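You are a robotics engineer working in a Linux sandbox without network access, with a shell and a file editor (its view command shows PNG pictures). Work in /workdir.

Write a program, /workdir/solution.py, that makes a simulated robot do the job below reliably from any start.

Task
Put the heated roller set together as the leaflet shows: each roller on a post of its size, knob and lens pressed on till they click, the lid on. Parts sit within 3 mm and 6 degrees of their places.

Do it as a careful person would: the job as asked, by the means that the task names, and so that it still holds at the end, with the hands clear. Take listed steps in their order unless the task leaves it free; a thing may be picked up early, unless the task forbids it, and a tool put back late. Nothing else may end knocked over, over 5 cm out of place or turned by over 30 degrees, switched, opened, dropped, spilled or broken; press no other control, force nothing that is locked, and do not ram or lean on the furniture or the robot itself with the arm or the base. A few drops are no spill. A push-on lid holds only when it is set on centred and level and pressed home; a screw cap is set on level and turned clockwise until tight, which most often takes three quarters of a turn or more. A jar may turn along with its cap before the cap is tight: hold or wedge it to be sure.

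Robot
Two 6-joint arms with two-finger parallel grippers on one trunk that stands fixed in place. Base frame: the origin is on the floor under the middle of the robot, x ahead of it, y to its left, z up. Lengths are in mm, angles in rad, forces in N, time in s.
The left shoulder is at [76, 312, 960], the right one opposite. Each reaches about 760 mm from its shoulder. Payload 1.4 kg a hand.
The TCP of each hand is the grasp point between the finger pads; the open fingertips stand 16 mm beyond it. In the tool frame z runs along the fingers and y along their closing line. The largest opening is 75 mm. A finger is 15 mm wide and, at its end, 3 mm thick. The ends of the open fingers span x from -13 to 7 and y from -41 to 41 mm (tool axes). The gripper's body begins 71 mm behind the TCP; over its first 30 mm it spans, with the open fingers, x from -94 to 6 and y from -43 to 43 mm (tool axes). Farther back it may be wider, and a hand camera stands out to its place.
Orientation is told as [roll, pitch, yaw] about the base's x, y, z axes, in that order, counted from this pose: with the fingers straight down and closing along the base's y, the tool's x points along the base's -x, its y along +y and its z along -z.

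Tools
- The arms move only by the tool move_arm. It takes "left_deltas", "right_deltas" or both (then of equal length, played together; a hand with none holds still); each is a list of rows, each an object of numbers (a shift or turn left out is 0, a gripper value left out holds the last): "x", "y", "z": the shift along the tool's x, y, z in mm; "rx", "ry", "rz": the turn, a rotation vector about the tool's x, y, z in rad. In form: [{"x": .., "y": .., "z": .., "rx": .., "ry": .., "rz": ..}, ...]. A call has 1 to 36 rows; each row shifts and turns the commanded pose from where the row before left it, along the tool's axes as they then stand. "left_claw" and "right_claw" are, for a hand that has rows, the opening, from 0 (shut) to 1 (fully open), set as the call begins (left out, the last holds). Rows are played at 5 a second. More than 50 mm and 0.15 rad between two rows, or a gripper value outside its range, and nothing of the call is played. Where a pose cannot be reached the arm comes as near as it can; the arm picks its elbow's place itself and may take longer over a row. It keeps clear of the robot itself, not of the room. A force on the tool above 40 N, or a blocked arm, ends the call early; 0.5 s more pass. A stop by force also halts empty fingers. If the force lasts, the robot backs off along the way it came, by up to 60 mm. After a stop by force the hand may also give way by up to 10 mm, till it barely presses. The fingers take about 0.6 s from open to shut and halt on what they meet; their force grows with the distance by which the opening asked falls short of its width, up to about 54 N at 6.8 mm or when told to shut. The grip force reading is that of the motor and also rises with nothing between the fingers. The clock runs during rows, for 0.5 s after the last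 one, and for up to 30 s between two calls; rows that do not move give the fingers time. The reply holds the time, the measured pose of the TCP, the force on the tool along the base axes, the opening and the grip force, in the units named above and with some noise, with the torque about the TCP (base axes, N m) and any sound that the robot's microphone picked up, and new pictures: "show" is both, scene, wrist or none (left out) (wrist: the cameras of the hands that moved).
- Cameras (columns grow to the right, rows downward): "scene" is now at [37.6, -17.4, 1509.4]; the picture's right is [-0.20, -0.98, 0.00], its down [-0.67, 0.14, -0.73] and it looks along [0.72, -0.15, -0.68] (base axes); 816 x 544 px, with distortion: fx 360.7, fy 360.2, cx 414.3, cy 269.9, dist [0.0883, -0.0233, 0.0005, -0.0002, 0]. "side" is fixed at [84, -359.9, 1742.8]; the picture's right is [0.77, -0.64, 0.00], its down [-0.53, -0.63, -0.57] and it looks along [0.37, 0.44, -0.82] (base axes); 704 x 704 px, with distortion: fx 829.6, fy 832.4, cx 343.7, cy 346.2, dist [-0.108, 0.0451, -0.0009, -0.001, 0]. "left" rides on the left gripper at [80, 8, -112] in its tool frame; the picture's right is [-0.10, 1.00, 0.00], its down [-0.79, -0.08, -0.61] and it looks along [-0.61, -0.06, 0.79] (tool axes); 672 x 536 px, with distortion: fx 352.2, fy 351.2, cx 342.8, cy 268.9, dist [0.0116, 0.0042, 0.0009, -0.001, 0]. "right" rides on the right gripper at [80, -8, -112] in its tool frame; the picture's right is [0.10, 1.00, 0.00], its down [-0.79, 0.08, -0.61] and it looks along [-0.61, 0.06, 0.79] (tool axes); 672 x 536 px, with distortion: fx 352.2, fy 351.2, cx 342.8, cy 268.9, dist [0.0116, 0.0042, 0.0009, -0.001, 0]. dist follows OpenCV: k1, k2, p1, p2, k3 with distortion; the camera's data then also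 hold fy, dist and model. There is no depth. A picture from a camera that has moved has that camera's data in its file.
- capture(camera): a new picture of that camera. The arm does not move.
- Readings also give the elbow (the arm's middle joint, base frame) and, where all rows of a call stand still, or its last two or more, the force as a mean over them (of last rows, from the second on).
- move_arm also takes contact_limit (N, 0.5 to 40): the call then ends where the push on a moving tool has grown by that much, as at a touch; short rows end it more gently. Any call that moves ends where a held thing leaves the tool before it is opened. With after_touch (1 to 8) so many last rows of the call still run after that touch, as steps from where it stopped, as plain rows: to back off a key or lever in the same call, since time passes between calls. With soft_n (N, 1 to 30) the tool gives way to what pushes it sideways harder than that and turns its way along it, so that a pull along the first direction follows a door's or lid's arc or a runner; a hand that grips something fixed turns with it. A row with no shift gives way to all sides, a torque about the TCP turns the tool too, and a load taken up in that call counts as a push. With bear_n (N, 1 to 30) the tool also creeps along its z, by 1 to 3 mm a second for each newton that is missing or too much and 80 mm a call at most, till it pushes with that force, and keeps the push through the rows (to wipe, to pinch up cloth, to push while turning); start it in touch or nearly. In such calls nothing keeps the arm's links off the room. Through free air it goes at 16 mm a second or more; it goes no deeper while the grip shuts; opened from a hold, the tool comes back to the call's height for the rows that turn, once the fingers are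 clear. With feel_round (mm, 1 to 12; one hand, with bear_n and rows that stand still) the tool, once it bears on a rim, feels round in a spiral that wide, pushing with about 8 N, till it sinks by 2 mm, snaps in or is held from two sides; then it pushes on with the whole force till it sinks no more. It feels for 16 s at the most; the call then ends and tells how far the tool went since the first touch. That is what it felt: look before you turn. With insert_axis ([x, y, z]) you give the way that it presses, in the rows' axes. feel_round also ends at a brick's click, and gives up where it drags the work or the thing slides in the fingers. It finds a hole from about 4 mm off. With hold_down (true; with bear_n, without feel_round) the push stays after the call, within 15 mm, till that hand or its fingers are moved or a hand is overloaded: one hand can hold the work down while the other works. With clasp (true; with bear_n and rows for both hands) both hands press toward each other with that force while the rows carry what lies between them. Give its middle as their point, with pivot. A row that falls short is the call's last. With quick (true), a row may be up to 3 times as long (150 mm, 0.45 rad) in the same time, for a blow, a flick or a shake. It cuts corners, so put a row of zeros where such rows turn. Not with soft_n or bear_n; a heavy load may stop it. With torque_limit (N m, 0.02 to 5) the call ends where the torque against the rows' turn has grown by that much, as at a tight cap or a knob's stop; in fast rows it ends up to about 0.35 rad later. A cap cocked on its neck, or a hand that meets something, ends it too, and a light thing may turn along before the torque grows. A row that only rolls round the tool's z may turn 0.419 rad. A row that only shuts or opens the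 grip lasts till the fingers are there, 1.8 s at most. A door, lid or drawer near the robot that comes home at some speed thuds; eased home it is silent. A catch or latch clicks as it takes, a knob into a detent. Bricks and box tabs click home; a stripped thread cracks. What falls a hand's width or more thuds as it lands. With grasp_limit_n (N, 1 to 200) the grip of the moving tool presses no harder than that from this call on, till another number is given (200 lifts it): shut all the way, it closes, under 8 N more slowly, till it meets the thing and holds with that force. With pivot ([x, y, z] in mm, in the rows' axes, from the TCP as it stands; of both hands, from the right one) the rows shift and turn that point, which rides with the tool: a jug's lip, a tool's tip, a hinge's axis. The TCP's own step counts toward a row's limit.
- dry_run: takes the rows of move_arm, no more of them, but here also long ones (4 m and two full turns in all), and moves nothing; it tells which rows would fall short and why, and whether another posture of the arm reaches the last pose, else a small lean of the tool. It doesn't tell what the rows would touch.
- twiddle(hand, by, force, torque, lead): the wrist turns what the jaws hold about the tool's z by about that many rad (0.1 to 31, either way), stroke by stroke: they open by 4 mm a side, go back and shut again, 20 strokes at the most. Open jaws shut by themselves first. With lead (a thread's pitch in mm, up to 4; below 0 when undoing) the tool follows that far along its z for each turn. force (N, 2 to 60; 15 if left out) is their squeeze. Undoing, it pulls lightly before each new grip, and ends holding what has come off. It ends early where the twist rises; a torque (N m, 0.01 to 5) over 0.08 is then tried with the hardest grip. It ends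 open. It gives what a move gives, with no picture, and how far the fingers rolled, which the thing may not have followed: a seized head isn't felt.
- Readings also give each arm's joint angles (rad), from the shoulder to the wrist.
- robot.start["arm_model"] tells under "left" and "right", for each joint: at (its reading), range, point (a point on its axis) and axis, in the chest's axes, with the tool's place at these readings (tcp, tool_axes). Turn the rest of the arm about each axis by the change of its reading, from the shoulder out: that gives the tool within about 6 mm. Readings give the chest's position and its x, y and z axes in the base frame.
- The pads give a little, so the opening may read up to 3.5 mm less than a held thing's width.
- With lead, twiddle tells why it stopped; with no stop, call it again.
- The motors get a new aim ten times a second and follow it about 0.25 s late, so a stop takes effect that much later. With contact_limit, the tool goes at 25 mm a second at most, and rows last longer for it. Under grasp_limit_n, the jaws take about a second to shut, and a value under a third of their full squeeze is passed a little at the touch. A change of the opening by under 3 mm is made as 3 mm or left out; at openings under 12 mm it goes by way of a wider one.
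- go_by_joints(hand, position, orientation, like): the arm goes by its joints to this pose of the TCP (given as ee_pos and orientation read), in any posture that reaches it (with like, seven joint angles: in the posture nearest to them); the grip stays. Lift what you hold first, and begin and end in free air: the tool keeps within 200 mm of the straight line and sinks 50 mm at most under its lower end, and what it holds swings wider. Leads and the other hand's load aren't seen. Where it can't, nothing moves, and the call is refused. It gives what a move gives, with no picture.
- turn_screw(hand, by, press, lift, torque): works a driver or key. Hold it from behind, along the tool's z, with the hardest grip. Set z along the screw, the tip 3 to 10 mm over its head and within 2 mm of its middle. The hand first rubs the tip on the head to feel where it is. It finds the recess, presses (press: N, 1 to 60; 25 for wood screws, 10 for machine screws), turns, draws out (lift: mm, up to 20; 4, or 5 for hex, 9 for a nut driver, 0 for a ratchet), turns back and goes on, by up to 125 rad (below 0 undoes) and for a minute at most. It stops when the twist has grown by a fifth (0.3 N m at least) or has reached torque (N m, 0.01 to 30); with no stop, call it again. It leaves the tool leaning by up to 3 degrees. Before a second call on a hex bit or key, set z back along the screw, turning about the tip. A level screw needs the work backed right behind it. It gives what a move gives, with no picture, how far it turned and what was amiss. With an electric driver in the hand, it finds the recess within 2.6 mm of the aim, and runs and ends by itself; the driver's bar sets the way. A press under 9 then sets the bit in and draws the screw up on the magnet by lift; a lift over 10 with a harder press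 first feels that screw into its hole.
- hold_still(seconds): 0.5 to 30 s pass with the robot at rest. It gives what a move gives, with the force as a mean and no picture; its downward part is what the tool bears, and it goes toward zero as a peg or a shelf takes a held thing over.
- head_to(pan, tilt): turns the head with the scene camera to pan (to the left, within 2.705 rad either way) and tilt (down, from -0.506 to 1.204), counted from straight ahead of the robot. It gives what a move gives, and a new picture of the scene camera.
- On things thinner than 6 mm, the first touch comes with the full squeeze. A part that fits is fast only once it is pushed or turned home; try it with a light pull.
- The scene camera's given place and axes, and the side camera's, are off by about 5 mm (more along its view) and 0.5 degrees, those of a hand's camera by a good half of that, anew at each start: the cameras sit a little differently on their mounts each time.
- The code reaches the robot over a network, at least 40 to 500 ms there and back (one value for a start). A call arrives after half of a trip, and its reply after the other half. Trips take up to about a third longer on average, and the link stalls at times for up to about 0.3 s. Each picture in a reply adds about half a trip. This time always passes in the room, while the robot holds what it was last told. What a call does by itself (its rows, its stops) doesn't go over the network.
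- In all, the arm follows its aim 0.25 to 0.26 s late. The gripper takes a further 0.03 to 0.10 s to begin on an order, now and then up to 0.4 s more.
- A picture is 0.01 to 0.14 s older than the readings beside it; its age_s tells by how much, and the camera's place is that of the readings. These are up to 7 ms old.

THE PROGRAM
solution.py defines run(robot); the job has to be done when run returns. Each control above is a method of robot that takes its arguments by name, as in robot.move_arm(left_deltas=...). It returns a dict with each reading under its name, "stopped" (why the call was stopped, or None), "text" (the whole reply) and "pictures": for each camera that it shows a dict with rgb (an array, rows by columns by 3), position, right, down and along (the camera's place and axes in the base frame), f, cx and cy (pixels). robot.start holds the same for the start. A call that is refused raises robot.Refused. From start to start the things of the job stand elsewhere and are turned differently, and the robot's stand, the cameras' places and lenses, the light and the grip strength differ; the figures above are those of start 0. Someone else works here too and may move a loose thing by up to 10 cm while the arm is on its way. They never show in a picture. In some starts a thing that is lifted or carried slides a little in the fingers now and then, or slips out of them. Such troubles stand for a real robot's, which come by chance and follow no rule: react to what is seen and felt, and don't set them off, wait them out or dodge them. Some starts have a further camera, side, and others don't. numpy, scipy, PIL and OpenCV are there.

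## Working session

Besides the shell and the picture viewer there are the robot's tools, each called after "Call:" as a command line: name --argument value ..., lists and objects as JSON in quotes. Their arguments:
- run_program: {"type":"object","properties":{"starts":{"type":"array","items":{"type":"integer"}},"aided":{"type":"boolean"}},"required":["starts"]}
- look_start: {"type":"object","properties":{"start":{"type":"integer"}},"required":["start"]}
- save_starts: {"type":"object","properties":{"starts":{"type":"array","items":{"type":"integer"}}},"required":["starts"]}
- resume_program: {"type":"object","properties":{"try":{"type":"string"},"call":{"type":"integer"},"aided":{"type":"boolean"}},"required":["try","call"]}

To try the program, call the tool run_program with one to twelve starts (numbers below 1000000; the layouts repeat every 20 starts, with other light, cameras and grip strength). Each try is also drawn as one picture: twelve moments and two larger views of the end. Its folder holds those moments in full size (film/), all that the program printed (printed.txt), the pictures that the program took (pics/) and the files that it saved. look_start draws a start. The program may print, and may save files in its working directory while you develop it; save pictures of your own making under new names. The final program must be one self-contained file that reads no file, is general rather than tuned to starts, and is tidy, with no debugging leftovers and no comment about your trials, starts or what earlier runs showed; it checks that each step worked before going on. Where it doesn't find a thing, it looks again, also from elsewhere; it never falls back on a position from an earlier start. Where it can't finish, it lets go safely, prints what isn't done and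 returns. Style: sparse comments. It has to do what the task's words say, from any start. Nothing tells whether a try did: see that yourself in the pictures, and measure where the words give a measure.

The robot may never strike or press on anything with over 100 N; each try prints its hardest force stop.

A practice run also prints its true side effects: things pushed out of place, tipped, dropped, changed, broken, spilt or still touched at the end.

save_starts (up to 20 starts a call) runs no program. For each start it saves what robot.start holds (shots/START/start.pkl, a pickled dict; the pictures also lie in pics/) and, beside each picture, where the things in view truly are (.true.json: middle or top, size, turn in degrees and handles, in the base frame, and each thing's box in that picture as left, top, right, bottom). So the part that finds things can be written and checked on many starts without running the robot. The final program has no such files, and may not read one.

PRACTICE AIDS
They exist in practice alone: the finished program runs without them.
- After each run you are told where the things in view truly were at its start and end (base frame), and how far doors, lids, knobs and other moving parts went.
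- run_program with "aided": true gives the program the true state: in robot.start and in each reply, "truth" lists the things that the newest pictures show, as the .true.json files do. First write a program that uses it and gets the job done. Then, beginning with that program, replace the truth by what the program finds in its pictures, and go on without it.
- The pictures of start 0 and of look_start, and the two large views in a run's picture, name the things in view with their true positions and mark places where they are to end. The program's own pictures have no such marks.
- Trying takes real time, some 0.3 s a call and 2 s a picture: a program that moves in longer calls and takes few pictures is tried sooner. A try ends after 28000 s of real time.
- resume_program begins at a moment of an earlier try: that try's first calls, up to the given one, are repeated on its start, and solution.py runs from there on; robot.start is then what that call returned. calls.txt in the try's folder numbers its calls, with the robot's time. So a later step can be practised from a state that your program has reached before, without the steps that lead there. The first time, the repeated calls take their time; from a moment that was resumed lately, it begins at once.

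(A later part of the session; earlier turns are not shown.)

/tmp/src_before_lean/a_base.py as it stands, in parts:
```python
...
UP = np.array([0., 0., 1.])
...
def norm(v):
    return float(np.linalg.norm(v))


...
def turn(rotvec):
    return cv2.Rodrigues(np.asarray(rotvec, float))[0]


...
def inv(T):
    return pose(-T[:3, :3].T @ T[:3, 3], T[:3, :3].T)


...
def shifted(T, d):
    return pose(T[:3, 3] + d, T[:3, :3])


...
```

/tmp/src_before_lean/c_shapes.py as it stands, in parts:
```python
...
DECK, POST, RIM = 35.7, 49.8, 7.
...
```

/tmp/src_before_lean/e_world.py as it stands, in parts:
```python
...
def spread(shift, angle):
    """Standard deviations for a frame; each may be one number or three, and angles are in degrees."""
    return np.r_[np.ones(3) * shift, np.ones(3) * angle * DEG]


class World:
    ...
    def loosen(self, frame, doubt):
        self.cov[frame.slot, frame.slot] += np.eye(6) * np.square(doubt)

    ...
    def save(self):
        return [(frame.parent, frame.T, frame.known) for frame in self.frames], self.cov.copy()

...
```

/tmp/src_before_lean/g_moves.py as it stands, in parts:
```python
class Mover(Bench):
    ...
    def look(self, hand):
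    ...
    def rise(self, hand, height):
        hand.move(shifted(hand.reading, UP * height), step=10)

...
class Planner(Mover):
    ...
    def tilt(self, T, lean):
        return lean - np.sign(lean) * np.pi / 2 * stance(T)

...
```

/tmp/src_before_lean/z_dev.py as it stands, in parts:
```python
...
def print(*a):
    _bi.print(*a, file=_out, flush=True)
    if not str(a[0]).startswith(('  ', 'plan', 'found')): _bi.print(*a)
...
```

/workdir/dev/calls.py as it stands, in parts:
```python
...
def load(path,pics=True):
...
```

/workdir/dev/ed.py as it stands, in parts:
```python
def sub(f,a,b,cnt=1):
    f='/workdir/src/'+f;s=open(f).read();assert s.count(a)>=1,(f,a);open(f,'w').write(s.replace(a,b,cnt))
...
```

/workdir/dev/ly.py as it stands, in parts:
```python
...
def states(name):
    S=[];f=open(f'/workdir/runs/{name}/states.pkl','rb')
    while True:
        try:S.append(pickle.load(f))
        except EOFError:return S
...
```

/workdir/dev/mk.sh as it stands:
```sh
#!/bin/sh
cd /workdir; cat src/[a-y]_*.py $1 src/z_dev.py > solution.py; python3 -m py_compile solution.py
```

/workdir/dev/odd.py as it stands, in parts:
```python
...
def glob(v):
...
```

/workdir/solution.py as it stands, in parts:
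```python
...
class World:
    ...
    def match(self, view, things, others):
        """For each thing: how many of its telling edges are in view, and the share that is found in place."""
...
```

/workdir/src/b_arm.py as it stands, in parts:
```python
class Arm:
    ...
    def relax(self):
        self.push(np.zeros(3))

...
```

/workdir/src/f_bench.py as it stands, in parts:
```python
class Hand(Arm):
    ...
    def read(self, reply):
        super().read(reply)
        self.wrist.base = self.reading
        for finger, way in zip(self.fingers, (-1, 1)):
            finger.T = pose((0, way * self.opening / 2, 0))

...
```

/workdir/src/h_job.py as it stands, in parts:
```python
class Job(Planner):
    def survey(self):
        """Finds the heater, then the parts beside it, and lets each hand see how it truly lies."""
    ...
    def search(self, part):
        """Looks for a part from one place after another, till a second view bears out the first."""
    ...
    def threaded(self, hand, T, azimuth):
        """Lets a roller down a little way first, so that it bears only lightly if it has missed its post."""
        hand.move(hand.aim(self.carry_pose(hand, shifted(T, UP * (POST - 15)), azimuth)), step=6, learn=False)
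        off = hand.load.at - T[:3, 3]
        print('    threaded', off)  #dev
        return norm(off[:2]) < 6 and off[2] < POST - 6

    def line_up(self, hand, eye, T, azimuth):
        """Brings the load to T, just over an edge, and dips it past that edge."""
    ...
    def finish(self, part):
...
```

```bash
cd /workdir; cat > dev/thread.py <<'E'


_insert = Job.insert
def _trial(self, hand, eye, azimuth):
    part = hand.load
    if part.name == 'small roller':
        for ahead in (0, -1.3, -2.6, -1.3, 0, -2.6, 1.3, -1.3, 0, -2.6, -4, 1.3):
            at = lambda z: shifted(self.seat(part), turn(UP * azimuth) @ (ahead, 0, z))
            self.line_up(hand, eye, lambda: at(part.stops[0]), azimuth)
            self.threaded(hand, at(0), azimuth)
            print('  TRIAL', ahead, hand.load.at - self.seat(part)[:3, 3])
            hand.relax()
            self.rise(hand, max(at(part.stops[0] + 16)[2, 3] - part.at[2], 0))
            self.world.loosen(part, spread(.3, .5))
            self.look(eye)
    _insert(self, hand, eye, azimuth)
Job.insert = _trial
def _only(self):
    self.survey()
    for name, seat in [(part.name, part.seat) for part in self.parts[:5]]:
        part = min((part for part in self.parts if part.name == name and not part.done), key=self.crowding)
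        part.seat = seat
        self.finish(part)
Job.assemble = _only
E
dev/mk.sh dev/thread.py
```

```text
(no output)
```

Call:
run_program --starts '[317,97,14,9,108,106,315,68,37,29]' --aided true

```text
start 317: the program ran to its end; ended at 453 s after 239 calls; force stops 0; side effects: none; picture: runs/046_start317/film.png
truly, at the start (base frame, mm): large roller middle [503.0, 257.0, 779.0], turned 180.0 degrees; large roller middle [503.0, 187.0, 779.0], turned 180.0 degrees; medium roller middle [503.0, 119.0, 779.0], turned 180.0 degrees; medium roller middle [503.0, 55.0, 779.0], turned 180.0 degrees; small roller middle [503.0, -45.0, 779.0], turned 180.0 degrees; small roller middle [503.0, -103.0, 779.0], turned 180.0 degrees; pin cup middle [503.0, -197.0, 774.0], turned 180.0 degrees; roller lid middle [661.0, -110.0, 793.0], turned -90.0 degrees; heat knob middle [553.0, -140.0, 757.0], turned 180.0 degrees; lamp lens middle [563.0, -200.0, 758.0], turned 180.0 degrees; hair towel middle [576.0, 576.0, 763.0], its own corners [[556.0, 567.0, 745.0], [682.0, 479.0, 748.0], [667.0, 660.0, 745.0], [465.0, 712.0, 745.0]], 33% lying open
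truly, at the end (base frame, mm): large roller middle [685.0, 227.0, 815.0], turned 180.0 degrees; large roller middle [625.0, 228.0, 815.0], turned -173.0 degrees; medium roller middle [684.0, 178.0, 815.0], turned -158.0 degrees; medium roller middle [625.0, 178.0, 815.0], turned -153.0 degrees; small roller middle [684.0, 134.0, 815.0], turned -148.0 degrees; small roller middle [503.0, -103.0, 779.0], turned 180.0 degrees; pin cup middle [503.0, -197.0, 774.0], turned 180.0 degrees; roller lid middle [661.0, -110.0, 793.0], turned -90.0 degrees; heat knob middle [553.0, -140.0, 757.0], turned 180.0 degrees; lamp lens middle [563.0, -200.0, 758.0], turned 180.0 degrees
Not done: small roller, pin cup, lens, knob, lid.
calls 239 clock 453.0 real 543 cpu 46

start 97: the program ran to its end; ended at 418 s after 236 calls; force stops 0; side effects: none; picture: runs/046_start97/film.png
truly, at the start (base frame, mm): large roller middle [503.0, 257.0, 779.0], turned 180.0 degrees; large roller middle [503.0, 187.0, 779.0], turned 180.0 degrees; medium roller middle [503.0, 119.0, 779.0], turned 180.0 degrees; medium roller middle [503.0, 55.0, 779.0], turned 180.0 degrees; small roller middle [503.0, -45.0, 779.0], turned 180.0 degrees; small roller middle [503.0, -103.0, 779.0], turned 180.0 degrees; pin cup middle [503.0, -197.0, 774.0], turned 180.0 degrees; roller lid middle [661.0, -110.0, 793.0], turned -90.0 degrees; heat knob middle [553.0, -140.0, 757.0], turned 180.0 degrees; lamp lens middle [563.0, -200.0, 758.0], turned 180.0 degrees; hair towel middle [576.0, 576.0, 763.0], its own corners [[556.0, 567.0, 745.0], [682.0, 479.0, 748.0], [667.0, 660.0, 745.0], [465.0, 712.0, 745.0]], 33% lying open
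truly, at the end (base frame, mm): large roller middle [685.0, 228.0, 815.0], turned -179.0 degrees; large roller middle [625.0, 228.0, 815.0], turned -173.0 degrees; medium roller middle [685.0, 178.0, 815.0], turned -159.0 degrees; medium roller middle [625.0, 178.0, 815.0], turned -154.0 degrees; small roller middle [684.0, 134.0, 815.0], turned -148.0 degrees; small roller middle [503.0, -103.0, 779.0], turned 180.0 degrees; pin cup middle [503.0, -197.0, 774.0], turned 180.0 degrees; roller lid middle [661.0, -110.0, 793.0], turned -90.0 degrees; heat knob middle [553.0, -140.0, 757.0], turned 180.0 degrees; lamp lens middle [563.0, -200.0, 758.0], turned 180.0 degrees; hair towel middle [576.0, 576.0, 763.0], its own corners [[556.0, 567.0, 745.0], [682.0, 479.0, 748.0], [667.0, 660.0, 745.0], [465.0, 712.0, 745.0]], 33% lying open
Trying again: the large roller is not where it was.
Not done: small roller, pin cup, lens, knob, lid.
calls 236 clock 417.9 real 554 cpu 50

start 14: the program ran to its end; ended at 424 s after 228 calls; force stops 0; side effects: none; picture: runs/046_start14/film.png
truly, at the start (base frame, mm): large roller middle [503.0, 257.0, 779.0], turned 180.0 degrees; large roller middle [503.0, 187.0, 779.0], turned 180.0 degrees; medium roller middle [503.0, 119.0, 779.0], turned 180.0 degrees; medium roller middle [503.0, 55.0, 779.0], turned 180.0 degrees; small roller middle [503.0, -45.0, 779.0], turned 180.0 degrees; small roller middle [503.0, -103.0, 779.0], turned 180.0 degrees; pin cup middle [503.0, -197.0, 774.0], turned 180.0 degrees; roller lid middle [661.0, -110.0, 793.0], turned -90.0 degrees; heat knob middle [553.0, -140.0, 757.0], turned 180.0 degrees; lamp lens middle [563.0, -200.0, 758.0], turned 180.0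 degrees; hair towel middle [576.0, 576.0, 763.0], its own corners [[556.0, 567.0, 745.0], [682.0, 479.0, 748.0], [667.0, 660.0, 745.0], [465.0, 712.0, 745.0]], 33% lying open
truly, at the end (base frame, mm): large roller middle [684.0, 227.0, 815.0], turned 180.0 degrees; large roller middle [625.0, 228.0, 815.0], turned -173.0 degrees; medium roller middle [684.0, 178.0, 815.0], turned -158.0 degrees; medium roller middle [624.0, 178.0, 815.0], turned -152.0 degrees; small roller middle [684.0, 133.0, 815.0], turned -147.0 degrees; small roller middle [503.0, -103.0, 779.0], turned 180.0 degrees; pin cup middle [503.0, -197.0, 774.0], turned 180.0 degrees; roller lid middle [661.0, -110.0, 793.0], turned -90.0 degrees; heat knob middle [553.0, -140.0, 757.0], turned 180.0 degrees; lamp lens middle [563.0, -200.0, 758.0], turned 180.0 degrees; hair towel middle [576.0, 576.0, 763.0], its own corners [[556.0, 567.0, 745.0], [682.0, 479.0, 748.0], [667.0, 660.0, 745.0], [465.0, 712.0, 745.0]], 33% lying open
Not done: small roller, pin cup, lens, knob, lid.
calls 228 clock 423.8 real 527 cpu 44

start 9: the program ran to its end; ended at 375 s after 209 calls; force stops 0; side effects: none; picture: runs/046_start9/film.png
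truly, at the start (base frame, mm): large roller middle [503.0, 257.0, 779.0], turned 180.0 degrees; large roller middle [503.0, 187.0, 779.0], turned 180.0 degrees; medium roller middle [503.0, 119.0, 779.0], turned 180.0 degrees; medium roller middle [503.0, 55.0, 779.0], turned 180.0 degrees; small roller middle [503.0, -45.0, 779.0], turned 180.0 degrees; small roller middle [503.0, -103.0, 779.0], turned 180.0 degrees; pin cup middle [503.0, -197.0, 774.0], turned 180.0 degrees; roller lid middle [661.0, -110.0, 793.0], turned -90.0 degrees; heat knob middle [553.0, -140.0, 757.0], turned 180.0 degrees; lamp lens middle [563.0, -200.0, 758.0], turned 180.0 degrees; green work board middle [575.0, 25.0, 744.0], turned -90.0 degrees; roller heater middle [638.0, 160.0, 791.0], turned -90.0 degrees
truly, at the end (base frame, mm): large roller middle [685.0, 227.0, 815.0], turned 179.0 degrees; large roller middle [624.0, 228.0, 815.0], turned -173.0 degrees; medium roller middle [685.0, 178.0, 815.0], turned -159.0 degrees; medium roller middle [624.0, 178.0, 815.0], turned -153.0 degrees; small roller middle [685.0, 134.0, 815.0], turned -146.0 degrees; small roller middle [503.0, -103.0, 779.0], turned 180.0 degrees; pin cup middle [503.0, -197.0, 774.0], turned 180.0 degrees; roller lid middle [661.0, -110.0, 793.0], turned -90.0 degrees; heat knob middle [553.0, -140.0, 757.0], turned 180.0 degrees; lamp lens middle [563.0, -200.0, 758.0], turned 180.0 degrees; hair towel middle [576.0, 576.0, 763.0], its own corners [[556.0, 567.0, 745.0], [682.0, 479.0, 748.0], [667.0, 660.0, 745.0], [465.0, 712.0, 745.0]], 33% lying open
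Not done: small roller, pin cup, lens, knob, lid.
calls 209 clock 375.0 real 467 cpu 40

start 108: the program ran to its end; ended at 520 s after 266 calls; force stops 0; side effects: none; picture: runs/046_start108/film.png
truly, at the start (base frame, mm): large roller middle [503.0, 257.0, 779.0], turned 180.0 degrees; large roller middle [503.0, 187.0, 779.0], turned 180.0 degrees; medium roller middle [503.0, 119.0, 779.0], turned 180.0 degrees; medium roller middle [503.0, 55.0, 779.0], turned 180.0 degrees; small roller middle [503.0, -45.0, 779.0], turned 180.0 degrees; small roller middle [503.0, -103.0, 779.0], turned 180.0 degrees; pin cup middle [503.0, -197.0, 774.0], turned 180.0 degrees; roller lid middle [661.0, -110.0, 793.0], turned -90.0 degrees; heat knob middle [553.0, -140.0, 757.0], turned 180.0 degrees; lamp lens middle [563.0, -200.0, 758.0], turned 180.0 degrees; hair towel middle [576.0, 576.0, 763.0], its own corners [[556.0, 567.0, 745.0], [682.0, 479.0, 748.0], [667.0, 660.0, 745.0], [465.0, 712.0, 745.0]], 33% lying open
truly, at the end (base frame, mm): large roller middle [685.0, 227.0, 815.0], turned 179.0 degrees; large roller middle [625.0, 228.0, 815.0], turned -176.0 degrees; medium roller middle [685.0, 178.0, 815.0], turned -159.0 degrees; medium roller middle [625.0, 178.0, 815.0], turned -154.0 degrees; small roller middle [684.0, 134.0, 815.0], turned -148.0 degrees; small roller middle [503.0, -103.0, 779.0], turned 180.0 degrees; pin cup middle [503.0, -197.0, 774.0], turned 180.0 degrees; roller lid middle [661.0, -110.0, 793.0], turned -90.0 degrees; heat knob middle [553.0, -140.0, 757.0], turned 180.0 degrees; lamp lens middle [563.0, -200.0, 758.0], turned 180.0 degrees; hair towel middle [576.0, 576.0, 763.0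], its own corners [[556.0, 567.0, 745.0], [682.0, 479.0, 748.0], [667.0, 660.0, 745.0], [465.0, 712.0, 745.0]], 33% lying open
Trying again: the large roller is not where it was.
Not done: small roller, pin cup, lens, knob, lid.
calls 266 clock 519.8 real 691 cpu 49

start 106: the program ran to its end; ended at 494 s after 239 calls; force stops 0; side effects: none; picture: runs/046_start106/film.png
truly, at the start (base frame, mm): large roller middle [503.0, 257.0, 779.0], turned 180.0 degrees; large roller middle [503.0, 187.0, 779.0], turned 180.0 degrees; medium roller middle [503.0, 119.0, 779.0], turned 180.0 degrees; medium roller middle [503.0, 55.0, 779.0], turned 180.0 degrees; small roller middle [503.0, -45.0, 779.0], turned 180.0 degrees; small roller middle [503.0, -103.0, 779.0], turned 180.0 degrees; pin cup middle [503.0, -197.0, 774.0], turned 180.0 degrees; roller lid middle [661.0, -110.0, 793.0], turned -90.0 degrees; heat knob middle [553.0, -140.0, 757.0], turned 180.0 degrees; lamp lens middle [563.0, -200.0, 758.0], turned 180.0 degrees; green work board middle [575.0, 25.0, 744.0], turned -90.0 degrees; hair towel middle [576.0, 576.0, 763.0], its own corners [[556.0, 567.0, 745.0], [682.0, 479.0, 748.0], [667.0, 660.0, 745.0], [465.0, 712.0, 745.0]], 33% lying open
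truly, at the end (base frame, mm): large roller middle [685.0, 228.0, 815.0], turned 180.0 degrees; large roller middle [624.0, 227.0, 815.0], turned -173.0 degrees; medium roller middle [685.0, 178.0, 815.0], turned -159.0 degrees; medium roller middle [624.0, 178.0, 815.0], turned -144.0 degrees; small roller middle [684.0, 134.0, 815.0], turned -149.0 degrees; small roller middle [503.0, -103.0, 779.0], turned 180.0 degrees; pin cup middle [503.0, -197.0, 774.0], turned 180.0 degrees; roller lid middle [661.0, -110.0, 793.0], turned -90.0 degrees; heat knob middle [553.0, -140.0, 757.0], turned 180.0 degrees; lamp lens middle [563.0, -200.0, 758.0], turned 180.0 degrees; hair towel middle [576.0, 576.0, 763.0], its own corners [[556.0, 567.0, 745.0], [682.0, 479.0, 748.0], [667.0, 660.0, 745.0], [465.0, 712.0, 745.0]], 33% lying open
Not done: small roller, pin cup, lens, knob, lid.
calls 239 clock 493.9 real 630 cpu 47

start 315: the program ran to its end; ended at 528 s after 273 calls; force stops 0; side effects: none; picture: runs/046_start315/film.png
truly, at the start (base frame, mm): large roller middle [503.0, 257.0, 779.0], turned 180.0 degrees; large roller middle [503.0, 187.0, 779.0], turned 180.0 degrees; medium roller middle [503.0, 119.0, 779.0], turned 180.0 degrees; medium roller middle [503.0, 55.0, 779.0], turned 180.0 degrees; small roller middle [503.0, -45.0, 779.0], turned 180.0 degrees; small roller middle [503.0, -103.0, 779.0], turned 180.0 degrees; pin cup middle [503.0, -197.0, 774.0], turned 180.0 degrees; roller lid middle [661.0, -110.0, 793.0], turned -90.0 degrees; heat knob middle [553.0, -140.0, 757.0], turned 180.0 degrees; lamp lens middle [563.0, -200.0, 758.0], turned 180.0 degrees; hair towel middle [576.0, 576.0, 763.0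], its own corners [[556.0, 567.0, 745.0], [682.0, 479.0, 748.0], [667.0, 660.0, 745.0], [465.0, 712.0, 745.0]], 33% lying open
truly, at the end (base frame, mm): large roller middle [685.0, 228.0, 815.0], turned -177.0 degrees; large roller middle [625.0, 228.0, 815.0], turned -174.0 degrees; medium roller middle [685.0, 178.0, 815.0], turned -159.0 degrees; medium roller middle [625.0, 178.0, 815.0], turned -153.0 degrees; small roller middle [685.0, 134.0, 815.0], turned -148.0 degrees; small roller middle [503.0, -103.0, 779.0], turned 180.0 degrees; pin cup middle [503.0, -197.0, 774.0], turned 180.0 degrees; roller lid middle [661.0, -110.0, 793.0], turned -90.0 degrees; heat knob middle [553.0, -140.0, 757.0], turned 180.0 degrees; lamp lens middle [563.0, -200.0, 758.0], turned 180.0 degrees; hair towel middle [576.0, 576.0, 763.0], its own corners [[556.0, 567.0, 745.0], [682.0, 479.0, 748.0], [667.0, 660.0, 745.0], [465.0, 712.0, 745.0]], 33% lying open
Not done: small roller, pin cup, lens, knob, lid.
calls 273 clock 528.0 real 683 cpu 50

start 68: the program ran to its end; ended at 435 s after 223 calls; force stops 0; side effects: none; picture: runs/046_start68/film.png
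truly, at the start (base frame, mm): large roller middle [503.0, 257.0, 779.0], turned 180.0 degrees; large roller middle [503.0, 187.0, 779.0], turned 180.0 degrees; medium roller middle [503.0, 119.0, 779.0], turned 180.0 degrees; medium roller middle [503.0, 55.0, 779.0], turned 180.0 degrees; small roller middle [503.0, -45.0, 779.0], turned 180.0 degrees; small roller middle [503.0, -103.0, 779.0], turned 180.0 degrees; pin cup middle [503.0, -197.0, 774.0], turned 180.0 degrees; roller lid middle [661.0, -110.0, 793.0], turned -90.0 degrees; heat knob middle [553.0, -140.0, 757.0], turned 180.0 degrees; lamp lens middle [563.0, -200.0, 758.0], turned 180.0 degrees; green work board middle [575.0, 25.0, 744.0], turned -90.0 degrees; roller heater middle [638.0, 160.0, 791.0], turned -90.0 degrees
truly, at the end (base frame, mm): large roller middle [684.0, 227.0, 815.0], turned 178.0 degrees; large roller middle [624.0, 227.0, 815.0], turned -175.0 degrees; medium roller middle [684.0, 178.0, 815.0], turned -159.0 degrees; medium roller middle [625.0, 178.0, 815.0], turned -153.0 degrees; small roller middle [684.0, 134.0, 815.0], turned -147.0 degrees; small roller middle [503.0, -103.0, 779.0], turned 180.0 degrees; pin cup middle [503.0, -197.0, 774.0], turned 180.0 degrees; roller lid middle [661.0, -110.0, 793.0], turned -90.0 degrees; heat knob middle [553.0, -140.0, 757.0], turned 180.0 degrees; lamp lens middle [563.0, -200.0, 758.0], turned 180.0 degrees
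Not done: small roller, pin cup, lens, knob, lid.
calls 223 clock 435.0 real 537 cpu 41

start 37: the program ran to its end; ended at 388 s after 230 calls; force stops 0; side effects: none; picture: runs/046_start37/film.png
truly, at the start (base frame, mm): large roller middle [503.0, 257.0, 779.0], turned 180.0 degrees; large roller middle [503.0, 187.0, 779.0], turned 180.0 degrees; medium roller middle [503.0, 119.0, 779.0], turned 180.0 degrees; medium roller middle [503.0, 55.0, 779.0], turned 180.0 degrees; small roller middle [503.0, -45.0, 779.0], turned 180.0 degrees; small roller middle [503.0, -103.0, 779.0], turned 180.0 degrees; pin cup middle [503.0, -197.0, 774.0], turned 180.0 degrees; roller lid middle [661.0, -110.0, 793.0], turned -90.0 degrees; heat knob middle [553.0, -140.0, 757.0], turned 180.0 degrees; lamp lens middle [563.0, -200.0, 758.0], turned 180.0 degrees; hair towel middle [576.0, 576.0, 763.0], its own corners [[556.0, 567.0, 745.0], [682.0, 479.0, 748.0], [667.0, 660.0, 745.0], [465.0, 712.0, 745.0]], 33% lying open
truly, at the end (base frame, mm): large roller middle [685.0, 227.0, 815.0], turned 180.0 degrees; large roller middle [625.0, 228.0, 815.0], turned -173.0 degrees; medium roller middle [685.0, 178.0, 815.0], turned -159.0 degrees; medium roller middle [625.0, 178.0, 815.0], turned -153.0 degrees; small roller middle [684.0, 134.0, 815.0], turned -148.0 degrees; small roller middle [503.0, -103.0, 779.0], turned 180.0 degrees; pin cup middle [503.0, -197.0, 774.0], turned 180.0 degrees; roller lid middle [661.0, -110.0, 793.0], turned -90.0 degrees; heat knob middle [553.0, -140.0, 757.0], turned 180.0 degrees; lamp lens middle [563.0, -200.0, 758.0], turned 180.0 degrees; hair towel middle [576.0, 576.0, 763.0],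 its own corners [[556.0, 567.0, 745.0], [682.0, 479.0, 748.0], [667.0, 660.0, 745.0], [465.0, 712.0, 745.0]], 33% lying open
Not done: small roller, pin cup, lens, knob, lid.
calls 230 clock 388.3 real 493 cpu 44

start 29: the program ran to its end; ended at 413 s after 218 calls; force stops 0; side effects: none; picture: runs/046_start29/film.png
truly, at the start (base frame, mm): large roller middle [503.0, 257.0, 779.0], turned 180.0 degrees; large roller middle [503.0, 187.0, 779.0], turned 180.0 degrees; medium roller middle [503.0, 119.0, 779.0], turned 180.0 degrees; medium roller middle [503.0, 55.0, 779.0], turned 180.0 degrees; small roller middle [503.0, -45.0, 779.0], turned 180.0 degrees; small roller middle [503.0, -103.0, 779.0], turned 180.0 degrees; pin cup middle [503.0, -197.0, 774.0], turned 180.0 degrees; roller lid middle [661.0, -110.0, 793.0], turned -90.0 degrees; heat knob middle [553.0, -140.0, 757.0], turned 180.0 degrees; lamp lens middle [563.0, -200.0, 758.0], turned 180.0 degrees; hair towel middle [576.0, 576.0, 763.0], its own corners [[556.0, 567.0, 745.0], [682.0, 479.0, 748.0], [667.0, 660.0, 745.0], [465.0, 712.0, 745.0]], 33% lying open
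truly, at the end (base frame, mm): large roller middle [684.0, 228.0, 815.0], turned -179.0 degrees; large roller middle [624.0, 227.0, 815.0], turned -173.0 degrees; medium roller middle [685.0, 178.0, 815.0], turned -158.0 degrees; medium roller middle [625.0, 178.0, 815.0], turned -143.0 degrees; small roller middle [685.0, 134.0, 815.0], turned -147.0 degrees; small roller middle [503.0, -103.0, 779.0], turned 180.0 degrees; pin cup middle [503.0, -197.0, 774.0], turned 180.0 degrees; roller lid middle [661.0, -110.0, 793.0], turned -90.0 degrees; heat knob middle [553.0, -140.0, 757.0], turned 180.0 degrees; lamp lens middle [563.0, -200.0, 758.0], turned 180.0 degrees; hair towel middle [576.0, 576.0, 763.0], its own corners [[556.0, 567.0, 745.0], [682.0, 479.0, 748.0], [667.0, 660.0, 745.0], [465.0, 712.0, 745.0]], 33% lying open
Not done: small roller, pin cup, lens, knob, lid.
calls 218 clock 412.7 real 498 cpu 39
```

```bash
cd /workdir; cp dev/final_v3.py solution.py; python3 - <<'E'
import re,glob,collections,numpy as np
R=collections.defaultdict(list)
for f in sorted(glob.glob('runs/046*/log.txt')):
    row=[]
    for l in open(f):
        m=re.match(r'\s+TRIAL (\S+) \[([^\]]*)\]',l)
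        if m:
            a=float(m.group(1));v=[float(x) for x in m.group(2).split()];R[a].append(v);row.append(f'{a}:{v[0]:.0f}/{v[2]:.0f}')
        if l.startswith('plan small'): row.append(l.split('[')[1].split()[0])
    print(f.split('/')[1][4:],' '.join(row))
for a in sorted(R):
    v=np.array(R[a]);print(a,len(v),'x',v[:,0].mean().round(1),v[:,0].std().round(1),'z',v[:,2].mean().round(1),'>40:',(v[:,2]>40).sum(),np.sort(v[:,2])[-6:])
E
```

```text
start106 52. 0.0:-1/38 -1.3:-2/34 -2.6:-2/32 -1.3:-2/35 0.0:-1/36 -2.6:-2/33 1.3:-1/32 -1.3:-1/36 0.0:0/41 -2.6:-2/35 -4.0:-2/35 1.3:-1/33
start108 56. 0.0:-2/36 -1.3:-2/33 -2.6:-2/34 -1.3:-0/44 0.0:1/45 -2.6:-2/39 1.3:-2/32 -1.3:-0/43 0.0:-0/41 -2.6:-0/42 -4.0:-2/36 1.3:1/42
start14 52. 0.0:-1/34 -1.3:-3/32 -2.6:-1/36 -1.3:-1/38 0.0:-1/36 -2.6:-2/34 1.3:-1/30 -1.3:-1/38 0.0:-0/39 -2.6:-1/36 -4.0:-2/36 1.3:0/32
start29 52. 0.0:-2/33 -1.3:-2/33 -2.6:-2/38 -1.3:-0/35 0.0:-0/34 -2.6:-2/35 1.3:-1/33 -1.3:-2/37 0.0:-1/34 -2.6:-2/40 -4.0:-1/39 1.3:0/33
start315 56. 0.0:-1/33 -1.3:-2/34 -2.6:-2/38 -1.3:-2/37 0.0:-2/32 -2.6:-2/40 1.3:2/42 -1.3:-2/36 0.0:-1/38 -2.6:0/44 -4.0:-2/40 1.3:4/44
start317 56. 0.0:-1/36 -1.3:-1/39 -2.6:-2/37 -1.3:-2/34 0.0:-2/33 -2.6:-2/39 1.3:-1/33 -1.3:-1/37 0.0:-2/35 -2.6:0/43 -4.0:-1/39 1.3:2/46
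start37 56. 0.0:-2/34 -1.3:-1/39 -2.6:-1/38 -1.3:-2/34 0.0:-2/32 -2.6:-2/33 1.3:4/41 -1.3:1/45 0.0:-2/33 -2.6:-2/36 -4.0:-2/38 1.3:3/45
start68 56. 0.0:-1/32 -1.3:-1/37 -2.6:-2/36 -1.3:-1/35 0.0:-2/30 -2.6:-2/36 1.3:0/41 -1.3:0/37 0.0:0/39 -2.6:-0/40 -4.0:-2/37 1.3:-1/31
start9 52. 0.0:-2/33 -1.3:-1/31 -2.6:-1/36 -1.3:-1/33 0.0:-1/32 -2.6:-1/35 1.3:0/34 -1.3:-1/34 0.0:-1/33 -2.6:-2/37 -4.0:-1/37 1.3:-0/37
start97 56. 0.0:-0/44 -1.3:-0/38 -2.6:-2/38 -1.3:-0/42 0.0:-0/35 -2.6:-2/37 1.3:1/35 -1.3:0/36 0.0:-1/40 -2.6:-2/37 -4.0:-2/38 1.3:3/44
-4.0 10 x -1.8 0.5 z 37.6 >40: 1 [37.4 38.4 38.5 38.6 38.8 40.1]
-2.6 30 x -1.6 0.7 z 37.2 >40: 4 [39.5 39.8 40.4 42.4 42.7 43.6]
-1.3 30 x -1.0 0.9 z 36.6 >40: 4 [38.8 38.9 41.7 43.1 44.2 45.1]
0.0 30 x -1.0 0.8 z 35.7 >40: 4 [38.7 39.8 40.8 41.3 43.7 45. ]
1.3 20 x 0.6 1.7 z 37.1 >40: 8 [41.8 42.2 43.5 44.  45.1 46.2]
```

```bash
cd /workdir; python3 - <<'E'
import re,glob,collections,numpy as np
rows=[]
for f in sorted(glob.glob('runs/046*/log.txt')):
    lean=0
    for l in open(f):
        v=lambda l=l:[float(x) for x in re.search(r'\[([^\]]*)\]',l).group(1).split()]
        if l.startswith('plan small'): lean=v()[0]
        if 'dipped' in l: d=v()
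        if '| err' in l: e=v(l.split('| err')[1]);tilt=l.split('tilt')[1].strip()
        if 'TRIAL' in l:
            a=float(l.split()[1]);t=v();rows.append((lean,a,d[0]+a-e[0],d[1]-e[1],d[2],t[0]-e[0],t[1]-e[1],t[2],float(tilt.split('/')[0])))
r=np.array(rows);np.set_printoptions(precision=1,suppress=True,linewidth=200)
print('lean ahead dipx dipy dipz tx ty tz tilt')
print(r[r[:,7]>40.5][np.argsort(r[r[:,7]>40.5][:,2])])
for lean in (52,56):
    s=r[r[:,0]==lean]
    for lo,hi in ((-9,-3),(-3,-1.5),(-1.5,0),(0,1.5),(1.5,9)):
        q=s[(s[:,2]>=lo)&(s[:,2]<hi)]
        if len(q):print(lean,lo,hi,len(q),(q[:,7]>40.5).sum(),q[:,7].mean().round(1),q[:,4].mean().round(1))
E
```

```text
lean ahead dipx dipy dipz tx ty tz tilt
[[ 56.   -1.3  -1.7  -0.5  -9.8   0.8  -0.7  44.2   1. ]
 [ 56.   -2.6  -1.1  -1.   -7.5   1.4  -0.6  43.6   1. ]
 [ 52.    0.   -0.9  -0.1  -7.7   0.6  -0.7  41.3   2. ]
 [ 56.   -2.6  -0.8  -0.7  -8.3   1.1  -0.5  42.4   1. ]
 [ 56.   -2.6  -0.7  -0.8  -8.    1.9  -1.   42.7   2. ]
 [ 56.   -1.3  -0.3   0.3  -7.5   2.5  -1.8  45.1   1. ]
 [ 56.   -1.3  -0.2  -0.5  -9.1   1.2  -0.6  43.1   0. ]
 [ 56.    0.    0.2   0.2  -9.9   0.6  -0.2  40.8   2. ]
 [ 56.    0.    0.3  -0.7 -10.1   2.8   0.7  45.    0. ]
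 [ 56.    0.    0.3  -0.1 -11.8   0.9  -1.   43.7   0. ]
 [ 56.   -1.3   0.3  -0.6  -6.7   1.3  -0.1  41.7   1. ]
 [ 56.    1.3   1.8  -0.8  -8.4   4.   -0.5  43.5   0. ]
 [ 56.    1.3   1.9   2.1 -12.2   4.5   0.6  41.4   1. ]
 [ 56.    1.3   2.7  -0.8  -9.4   5.7   0.2  44.    1. ]
 [ 56.    1.3   3.   -1.   -6.3   4.3  -0.4  45.1   1. ]
 [ 56.    1.3   3.9   0.   -8.3   2.3  -0.4  41.    1. ]
 [ 56.    1.3   4.1   0.4  -9.5   4.1  -0.7  41.8   1. ]
 [ 56.    1.3   4.7  -1.9  -6.8   4.5   0.   46.2   2. ]
 [ 56.    1.3   5.1  -1.3  -2.9   2.6  -1.   42.2   1. ]]
52 -9 -3 5 0 35.9 -9.3
52 -3 -1.5 13 0 35.0 -9.5
52 -1.5 0 18 1 35.2 -9.9
52 0 1.5 9 0 34.7 -7.5
52 1.5 9 3 0 32.4 -5.9
56 -9 -3 1 0 33.1 -10.3
56 -3 -1.5 12 1 38.4 -8.8
56 -1.5 0 21 5 38.0 -8.8
56 0 1.5 16 4 37.8 -8.2
56 1.5 9 22 8 37.5 -7.2
```

```bash
cd /workdir; python3 - <<'E'
exec(open('dev/ed.py').read())
sub('h_job.py',"return norm(off[:2]) < 6 and off[2] < POST - 6","return norm(off[:2]) < 6 and off[2] < POST - 9")
sub('h_job.py','''"""Lets a roller down a little way first, so that it bears only lightly if it has missed its post."""''','''"""Lets a roller down a little way first, so that it bears only lightly if it sticks on the post's tip."""''')
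E
P=runs/043_start306/pics; ls $P/*.png | xargs -n1 basename | tail -28 | tr '\n' ' '; python3 dev/mont.py v/a.png 4 $P/349_right.png $P/353_left.png $P/355_left.png $P/357_left.png $P/359_left.png $P/362_left.png $P/365_left.png $P/372_left.png $P/374_left.png $P/377_right.png $P/381_left.png $P/383_left.png; python3 -c "
from PIL import Image
im=Image.open('/workdir/v/a.png').convert('RGB'); im.thumbnail((1600,1600)); im.save('/workdir/v/a.jpg',quality=88)"
```

```text
318_left.png 323_left.png 326_left.png 333_left.png 337_right.png 339_right.png 342_right.png 346_right.png 349_right.png 353_left.png 355_left.png 357_left.png 359_left.png 362_left.png 365_left.png 372_left.png 374_left.png 377_right.png 381_left.png 383_left.png 385_left.png 388_left.png 391_right.png 396_right.png 402_right.png 407_right.png 411_right.png 415_right.png 
```

View /workdir/v/a.jpg

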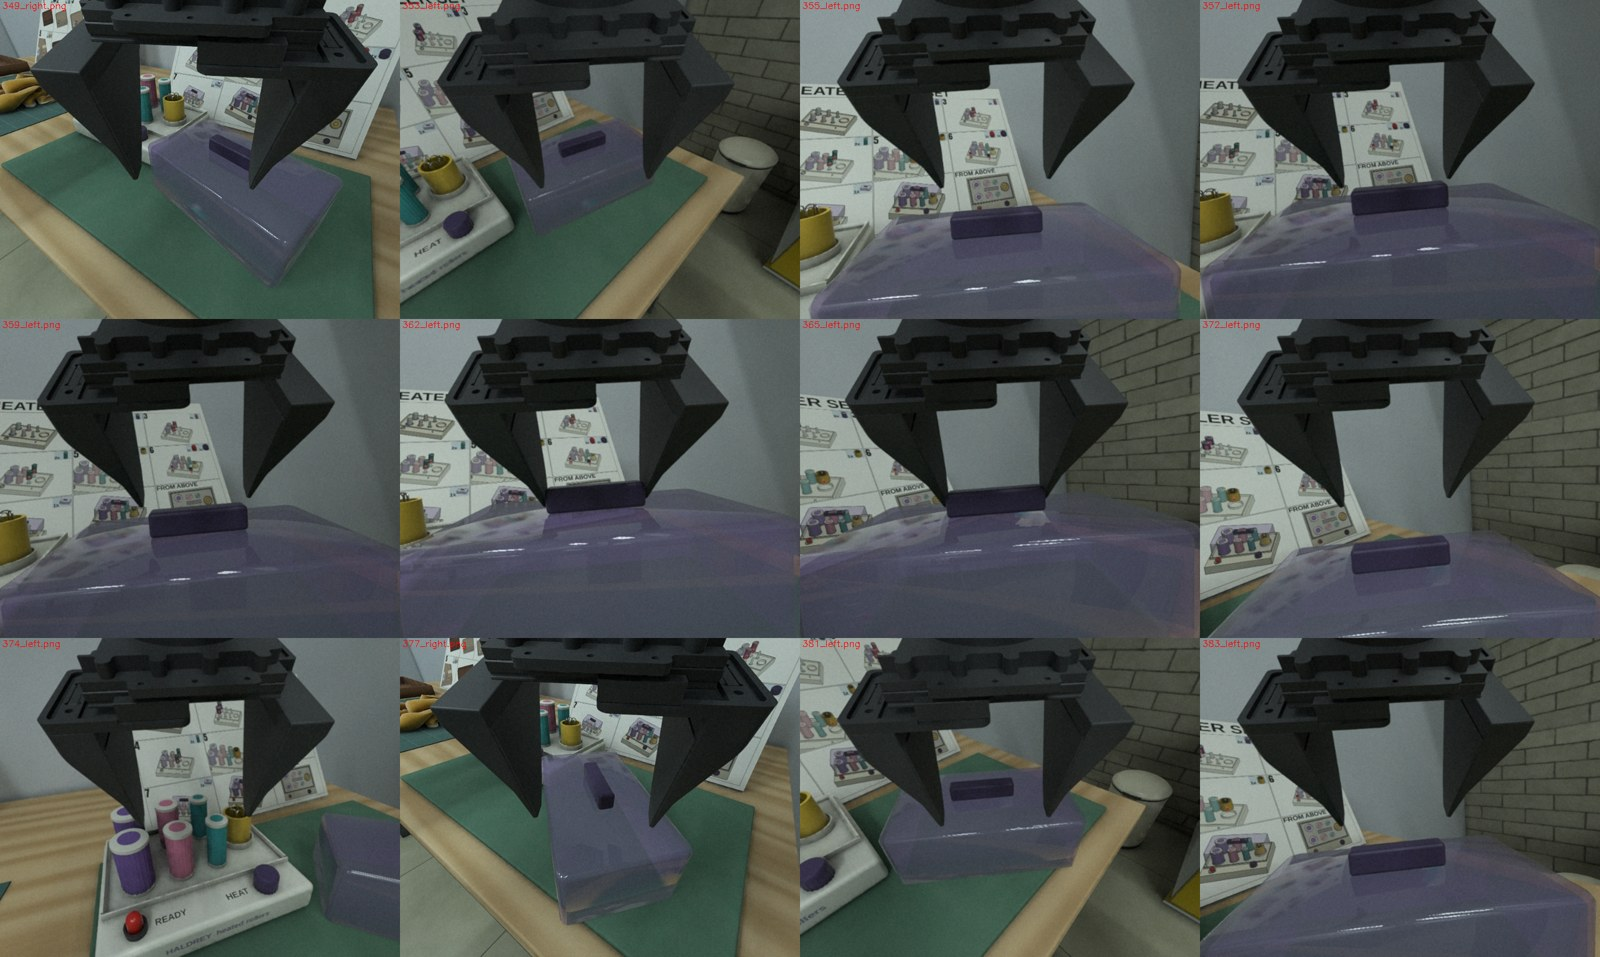

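```bash
cd /workdir; python3 - <<'E'
import pickle,numpy as np
np.set_printoptions(precision=2,suppress=True,linewidth=200)
f=open('runs/042_start8/calls.pkl','rb');L=[]
try:
    while True:
        n,k,r=pickle.load(f);r.pop('pictures',None);L.append((n,k,r))
except EOFError: pass
print(np.array(L[0][2]['arm_model']['left']['range']).T)
for i in range(144,158):
    n,k,r=L[i];t=r['text'].split('clock')[0][:170].replace('\n',' | ')
    print(i,len(k.get('left_deltas',[])),np.array(r['left_ee_pos']),np.array(r['left_orientation']),np.array(r['left_joint angles'])[[0,1,3,4,5,6]],np.array(r['left_force']),t)
E
```

```text
[[-2.58 -1.54  0.    0.03 -1.54  0.03 -2.06]
 [ 3.02  2.06  0.    3.05  1.54  3.11  2.06]]
144 6 [506.8 270.1 768.7] [ 0.02 -0.8  -0.13] [ 0.06  0.59  2.21 -0.46  1.55 -0.05] [-0.9 -0.5  2.8] 
145 1 [506.9 270.1 768.7] [ 0.02 -0.8  -0.13] [ 0.06  0.59  2.21 -0.46  1.55 -0.05] [-0.5 -0.1  1.8] 
146 12 [449.9 253.5 905.9] [ 0.01 -0.09 -0.19] [ 0.13  0.58  1.35  1.12  1.57 -0.06] [-4.9 -0.3 -1.1] 
147 26 [475.4 257.5 792.3] [-0.    0.77 -1.74] [ 0.45  1.02  1.4   0.98  2.3  -1.2 ] [ 0.2 -0.2  0.7] 
148 1 [475.5 257.5 792.2] [-0.    0.77 -1.74] [ 0.45  1.02  1.4   0.98  2.3  -1.2 ] [ 1.3 -0.4  0.4] 
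149 16 [497.3 212.8 800.6] [ 0.28  0.93 -1.52] [ 0.55  1.23  1.06  1.2   2.48 -0.94] [-0.2  2.3  5.4] 
150 8 [497.9 211.9 799. ] [ 0.28  0.91 -1.51] [ 0.55  1.24  1.04  1.2   2.46 -0.94] [0.4 0.1 7.3] 
151 5 [498.7 211.7 799.6] [ 0.28  0.91 -1.51] [ 0.55  1.24  1.04  1.2   2.46 -0.94] [-1.4  2.1  1. ] 
152 6 [501.8 210.8 801.6] [ 0.3   0.9  -1.49] [ 0.55  1.24  1.03  1.19  2.47 -0.94] [-1.1  0.5 -0.5] 
153 7 [501.4 211.3 838.1] [ 0.29  0.91 -1.5 ] [ 0.55  1.16  1.03  1.27  2.47 -0.94] [ 0.8 -0.7 -0.7] 
154 1 [501.4 211.2 838.2] [ 0.29  0.91 -1.5 ] [ 0.55  1.16  1.03  1.27  2.47 -0.94] [ 0.2  0.3 -2. ] 
155 29 [ 278.1  356.  1007.1] [-0.02 -0.16 -0.08] [-0.24 -0.14  1.84  1.31  1.5  -0.31] [ 1.6 -0.3  1.7] 
156 25 [522.2 233.5 861.3] [-0.11  0.69  1.3 ] [-0.15  1.09  0.91  1.34  0.9   1.12] [-3.6 -0.4 -0.8] 
157 1 [522.6 233.3 861.3] [-0.11  0.69  1.31] [-0.15  1.09  0.91  1.34  0.9   1.12] [-4.1 -1.1 -0.1] 
```

```bash
cd /workdir; python3 - <<'E'
import pickle,numpy as np
from scipy.spatial.transform import Rotation as Ro
np.set_printoptions(precision=1,suppress=True,linewidth=200)
f=open('runs/042_start8/states.pkl','rb');S={}
try:
    while True:
        s=pickle.load(f);S[s[0]]=s
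except EOFError: pass
for n in (142,145,148,154):
    F=S[n][2];tool=F[2][2]
    for k,fr in enumerate(F):
        if fr[0]=='medium roller':
            T=np.linalg.inv(tool)@fr[2]
            print(n,k,fr[3],fr[2][:3,3],'in tool',T[:3,3],'z',T[:3,2]*57,'x',T[:3,0]*57)
    print('   tool',tool[:3,3],tool[:3,2]*57,tool[:3,0]*57)
E
```

```text
142 18 14 [513.6  50.2 750. ] in tool [  50.5 -213.5   73.3] z [-43.8   0.2 -36.5] x [-36.2   6.3  43.5]
142 19 14 [515.9 264.2 812.9] in tool [16.4 -0.5 16.9] z [43.8 -0.2 36.5] x [-36.5   0.3  43.8]
   tool [513.4 264.9 836.3] [ 43.5  -4.8 -36.5] [-36.2   4.2 -43.8]
145 18 14 [513.5  50.2 750. ] in tool [  13.9 -213.3   36.3] z [-43.8  -0.1 -36.5] x [-36.3   5.8  43.6]
145 19 14 [516.2 264.4 812.8] in tool [-22.4  -0.  -18.8] z [43.5  0.1 36.9] x [-36.9  -0.1  43.5]
   tool [516.4 264.4 783.5] [ 43.6  -4.5 -36.5] [-36.3   3.6 -43.8]
148 18 14 [513.4  50.3 750. ] in tool [-173.7   56.7  -96.3] z [ 38.3   4.4 -42. ] x [ 3.4 56.2  9. ]
148 19 2 [480.2 230.9 792.4] in tool [-13.8   0.1 -14. ] z [30.5  0.2 48.1] x [-48.1  -0.3  30.5]
   tool [483.1 250.4 791.4] [  9.   37.5 -42. ] [ 3.4 42.1 38.3]
154 18 14 [513.8  50.1 750.2] in tool [-164.7    7.9  -57.9] z [ 42.6  14.8 -34.9] x [-5.9 54.4 15.9]
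154 19 14 [507.4 184.4 799.5] in tool [-39.   -4.7   9.6] z [30.9  0.7 47.9] x [-47.9  -0.   30.9]
   tool [505.1 202.2 835.7] [ 15.8  42.2 -34.9] [-6.  37.4 42.6]
```

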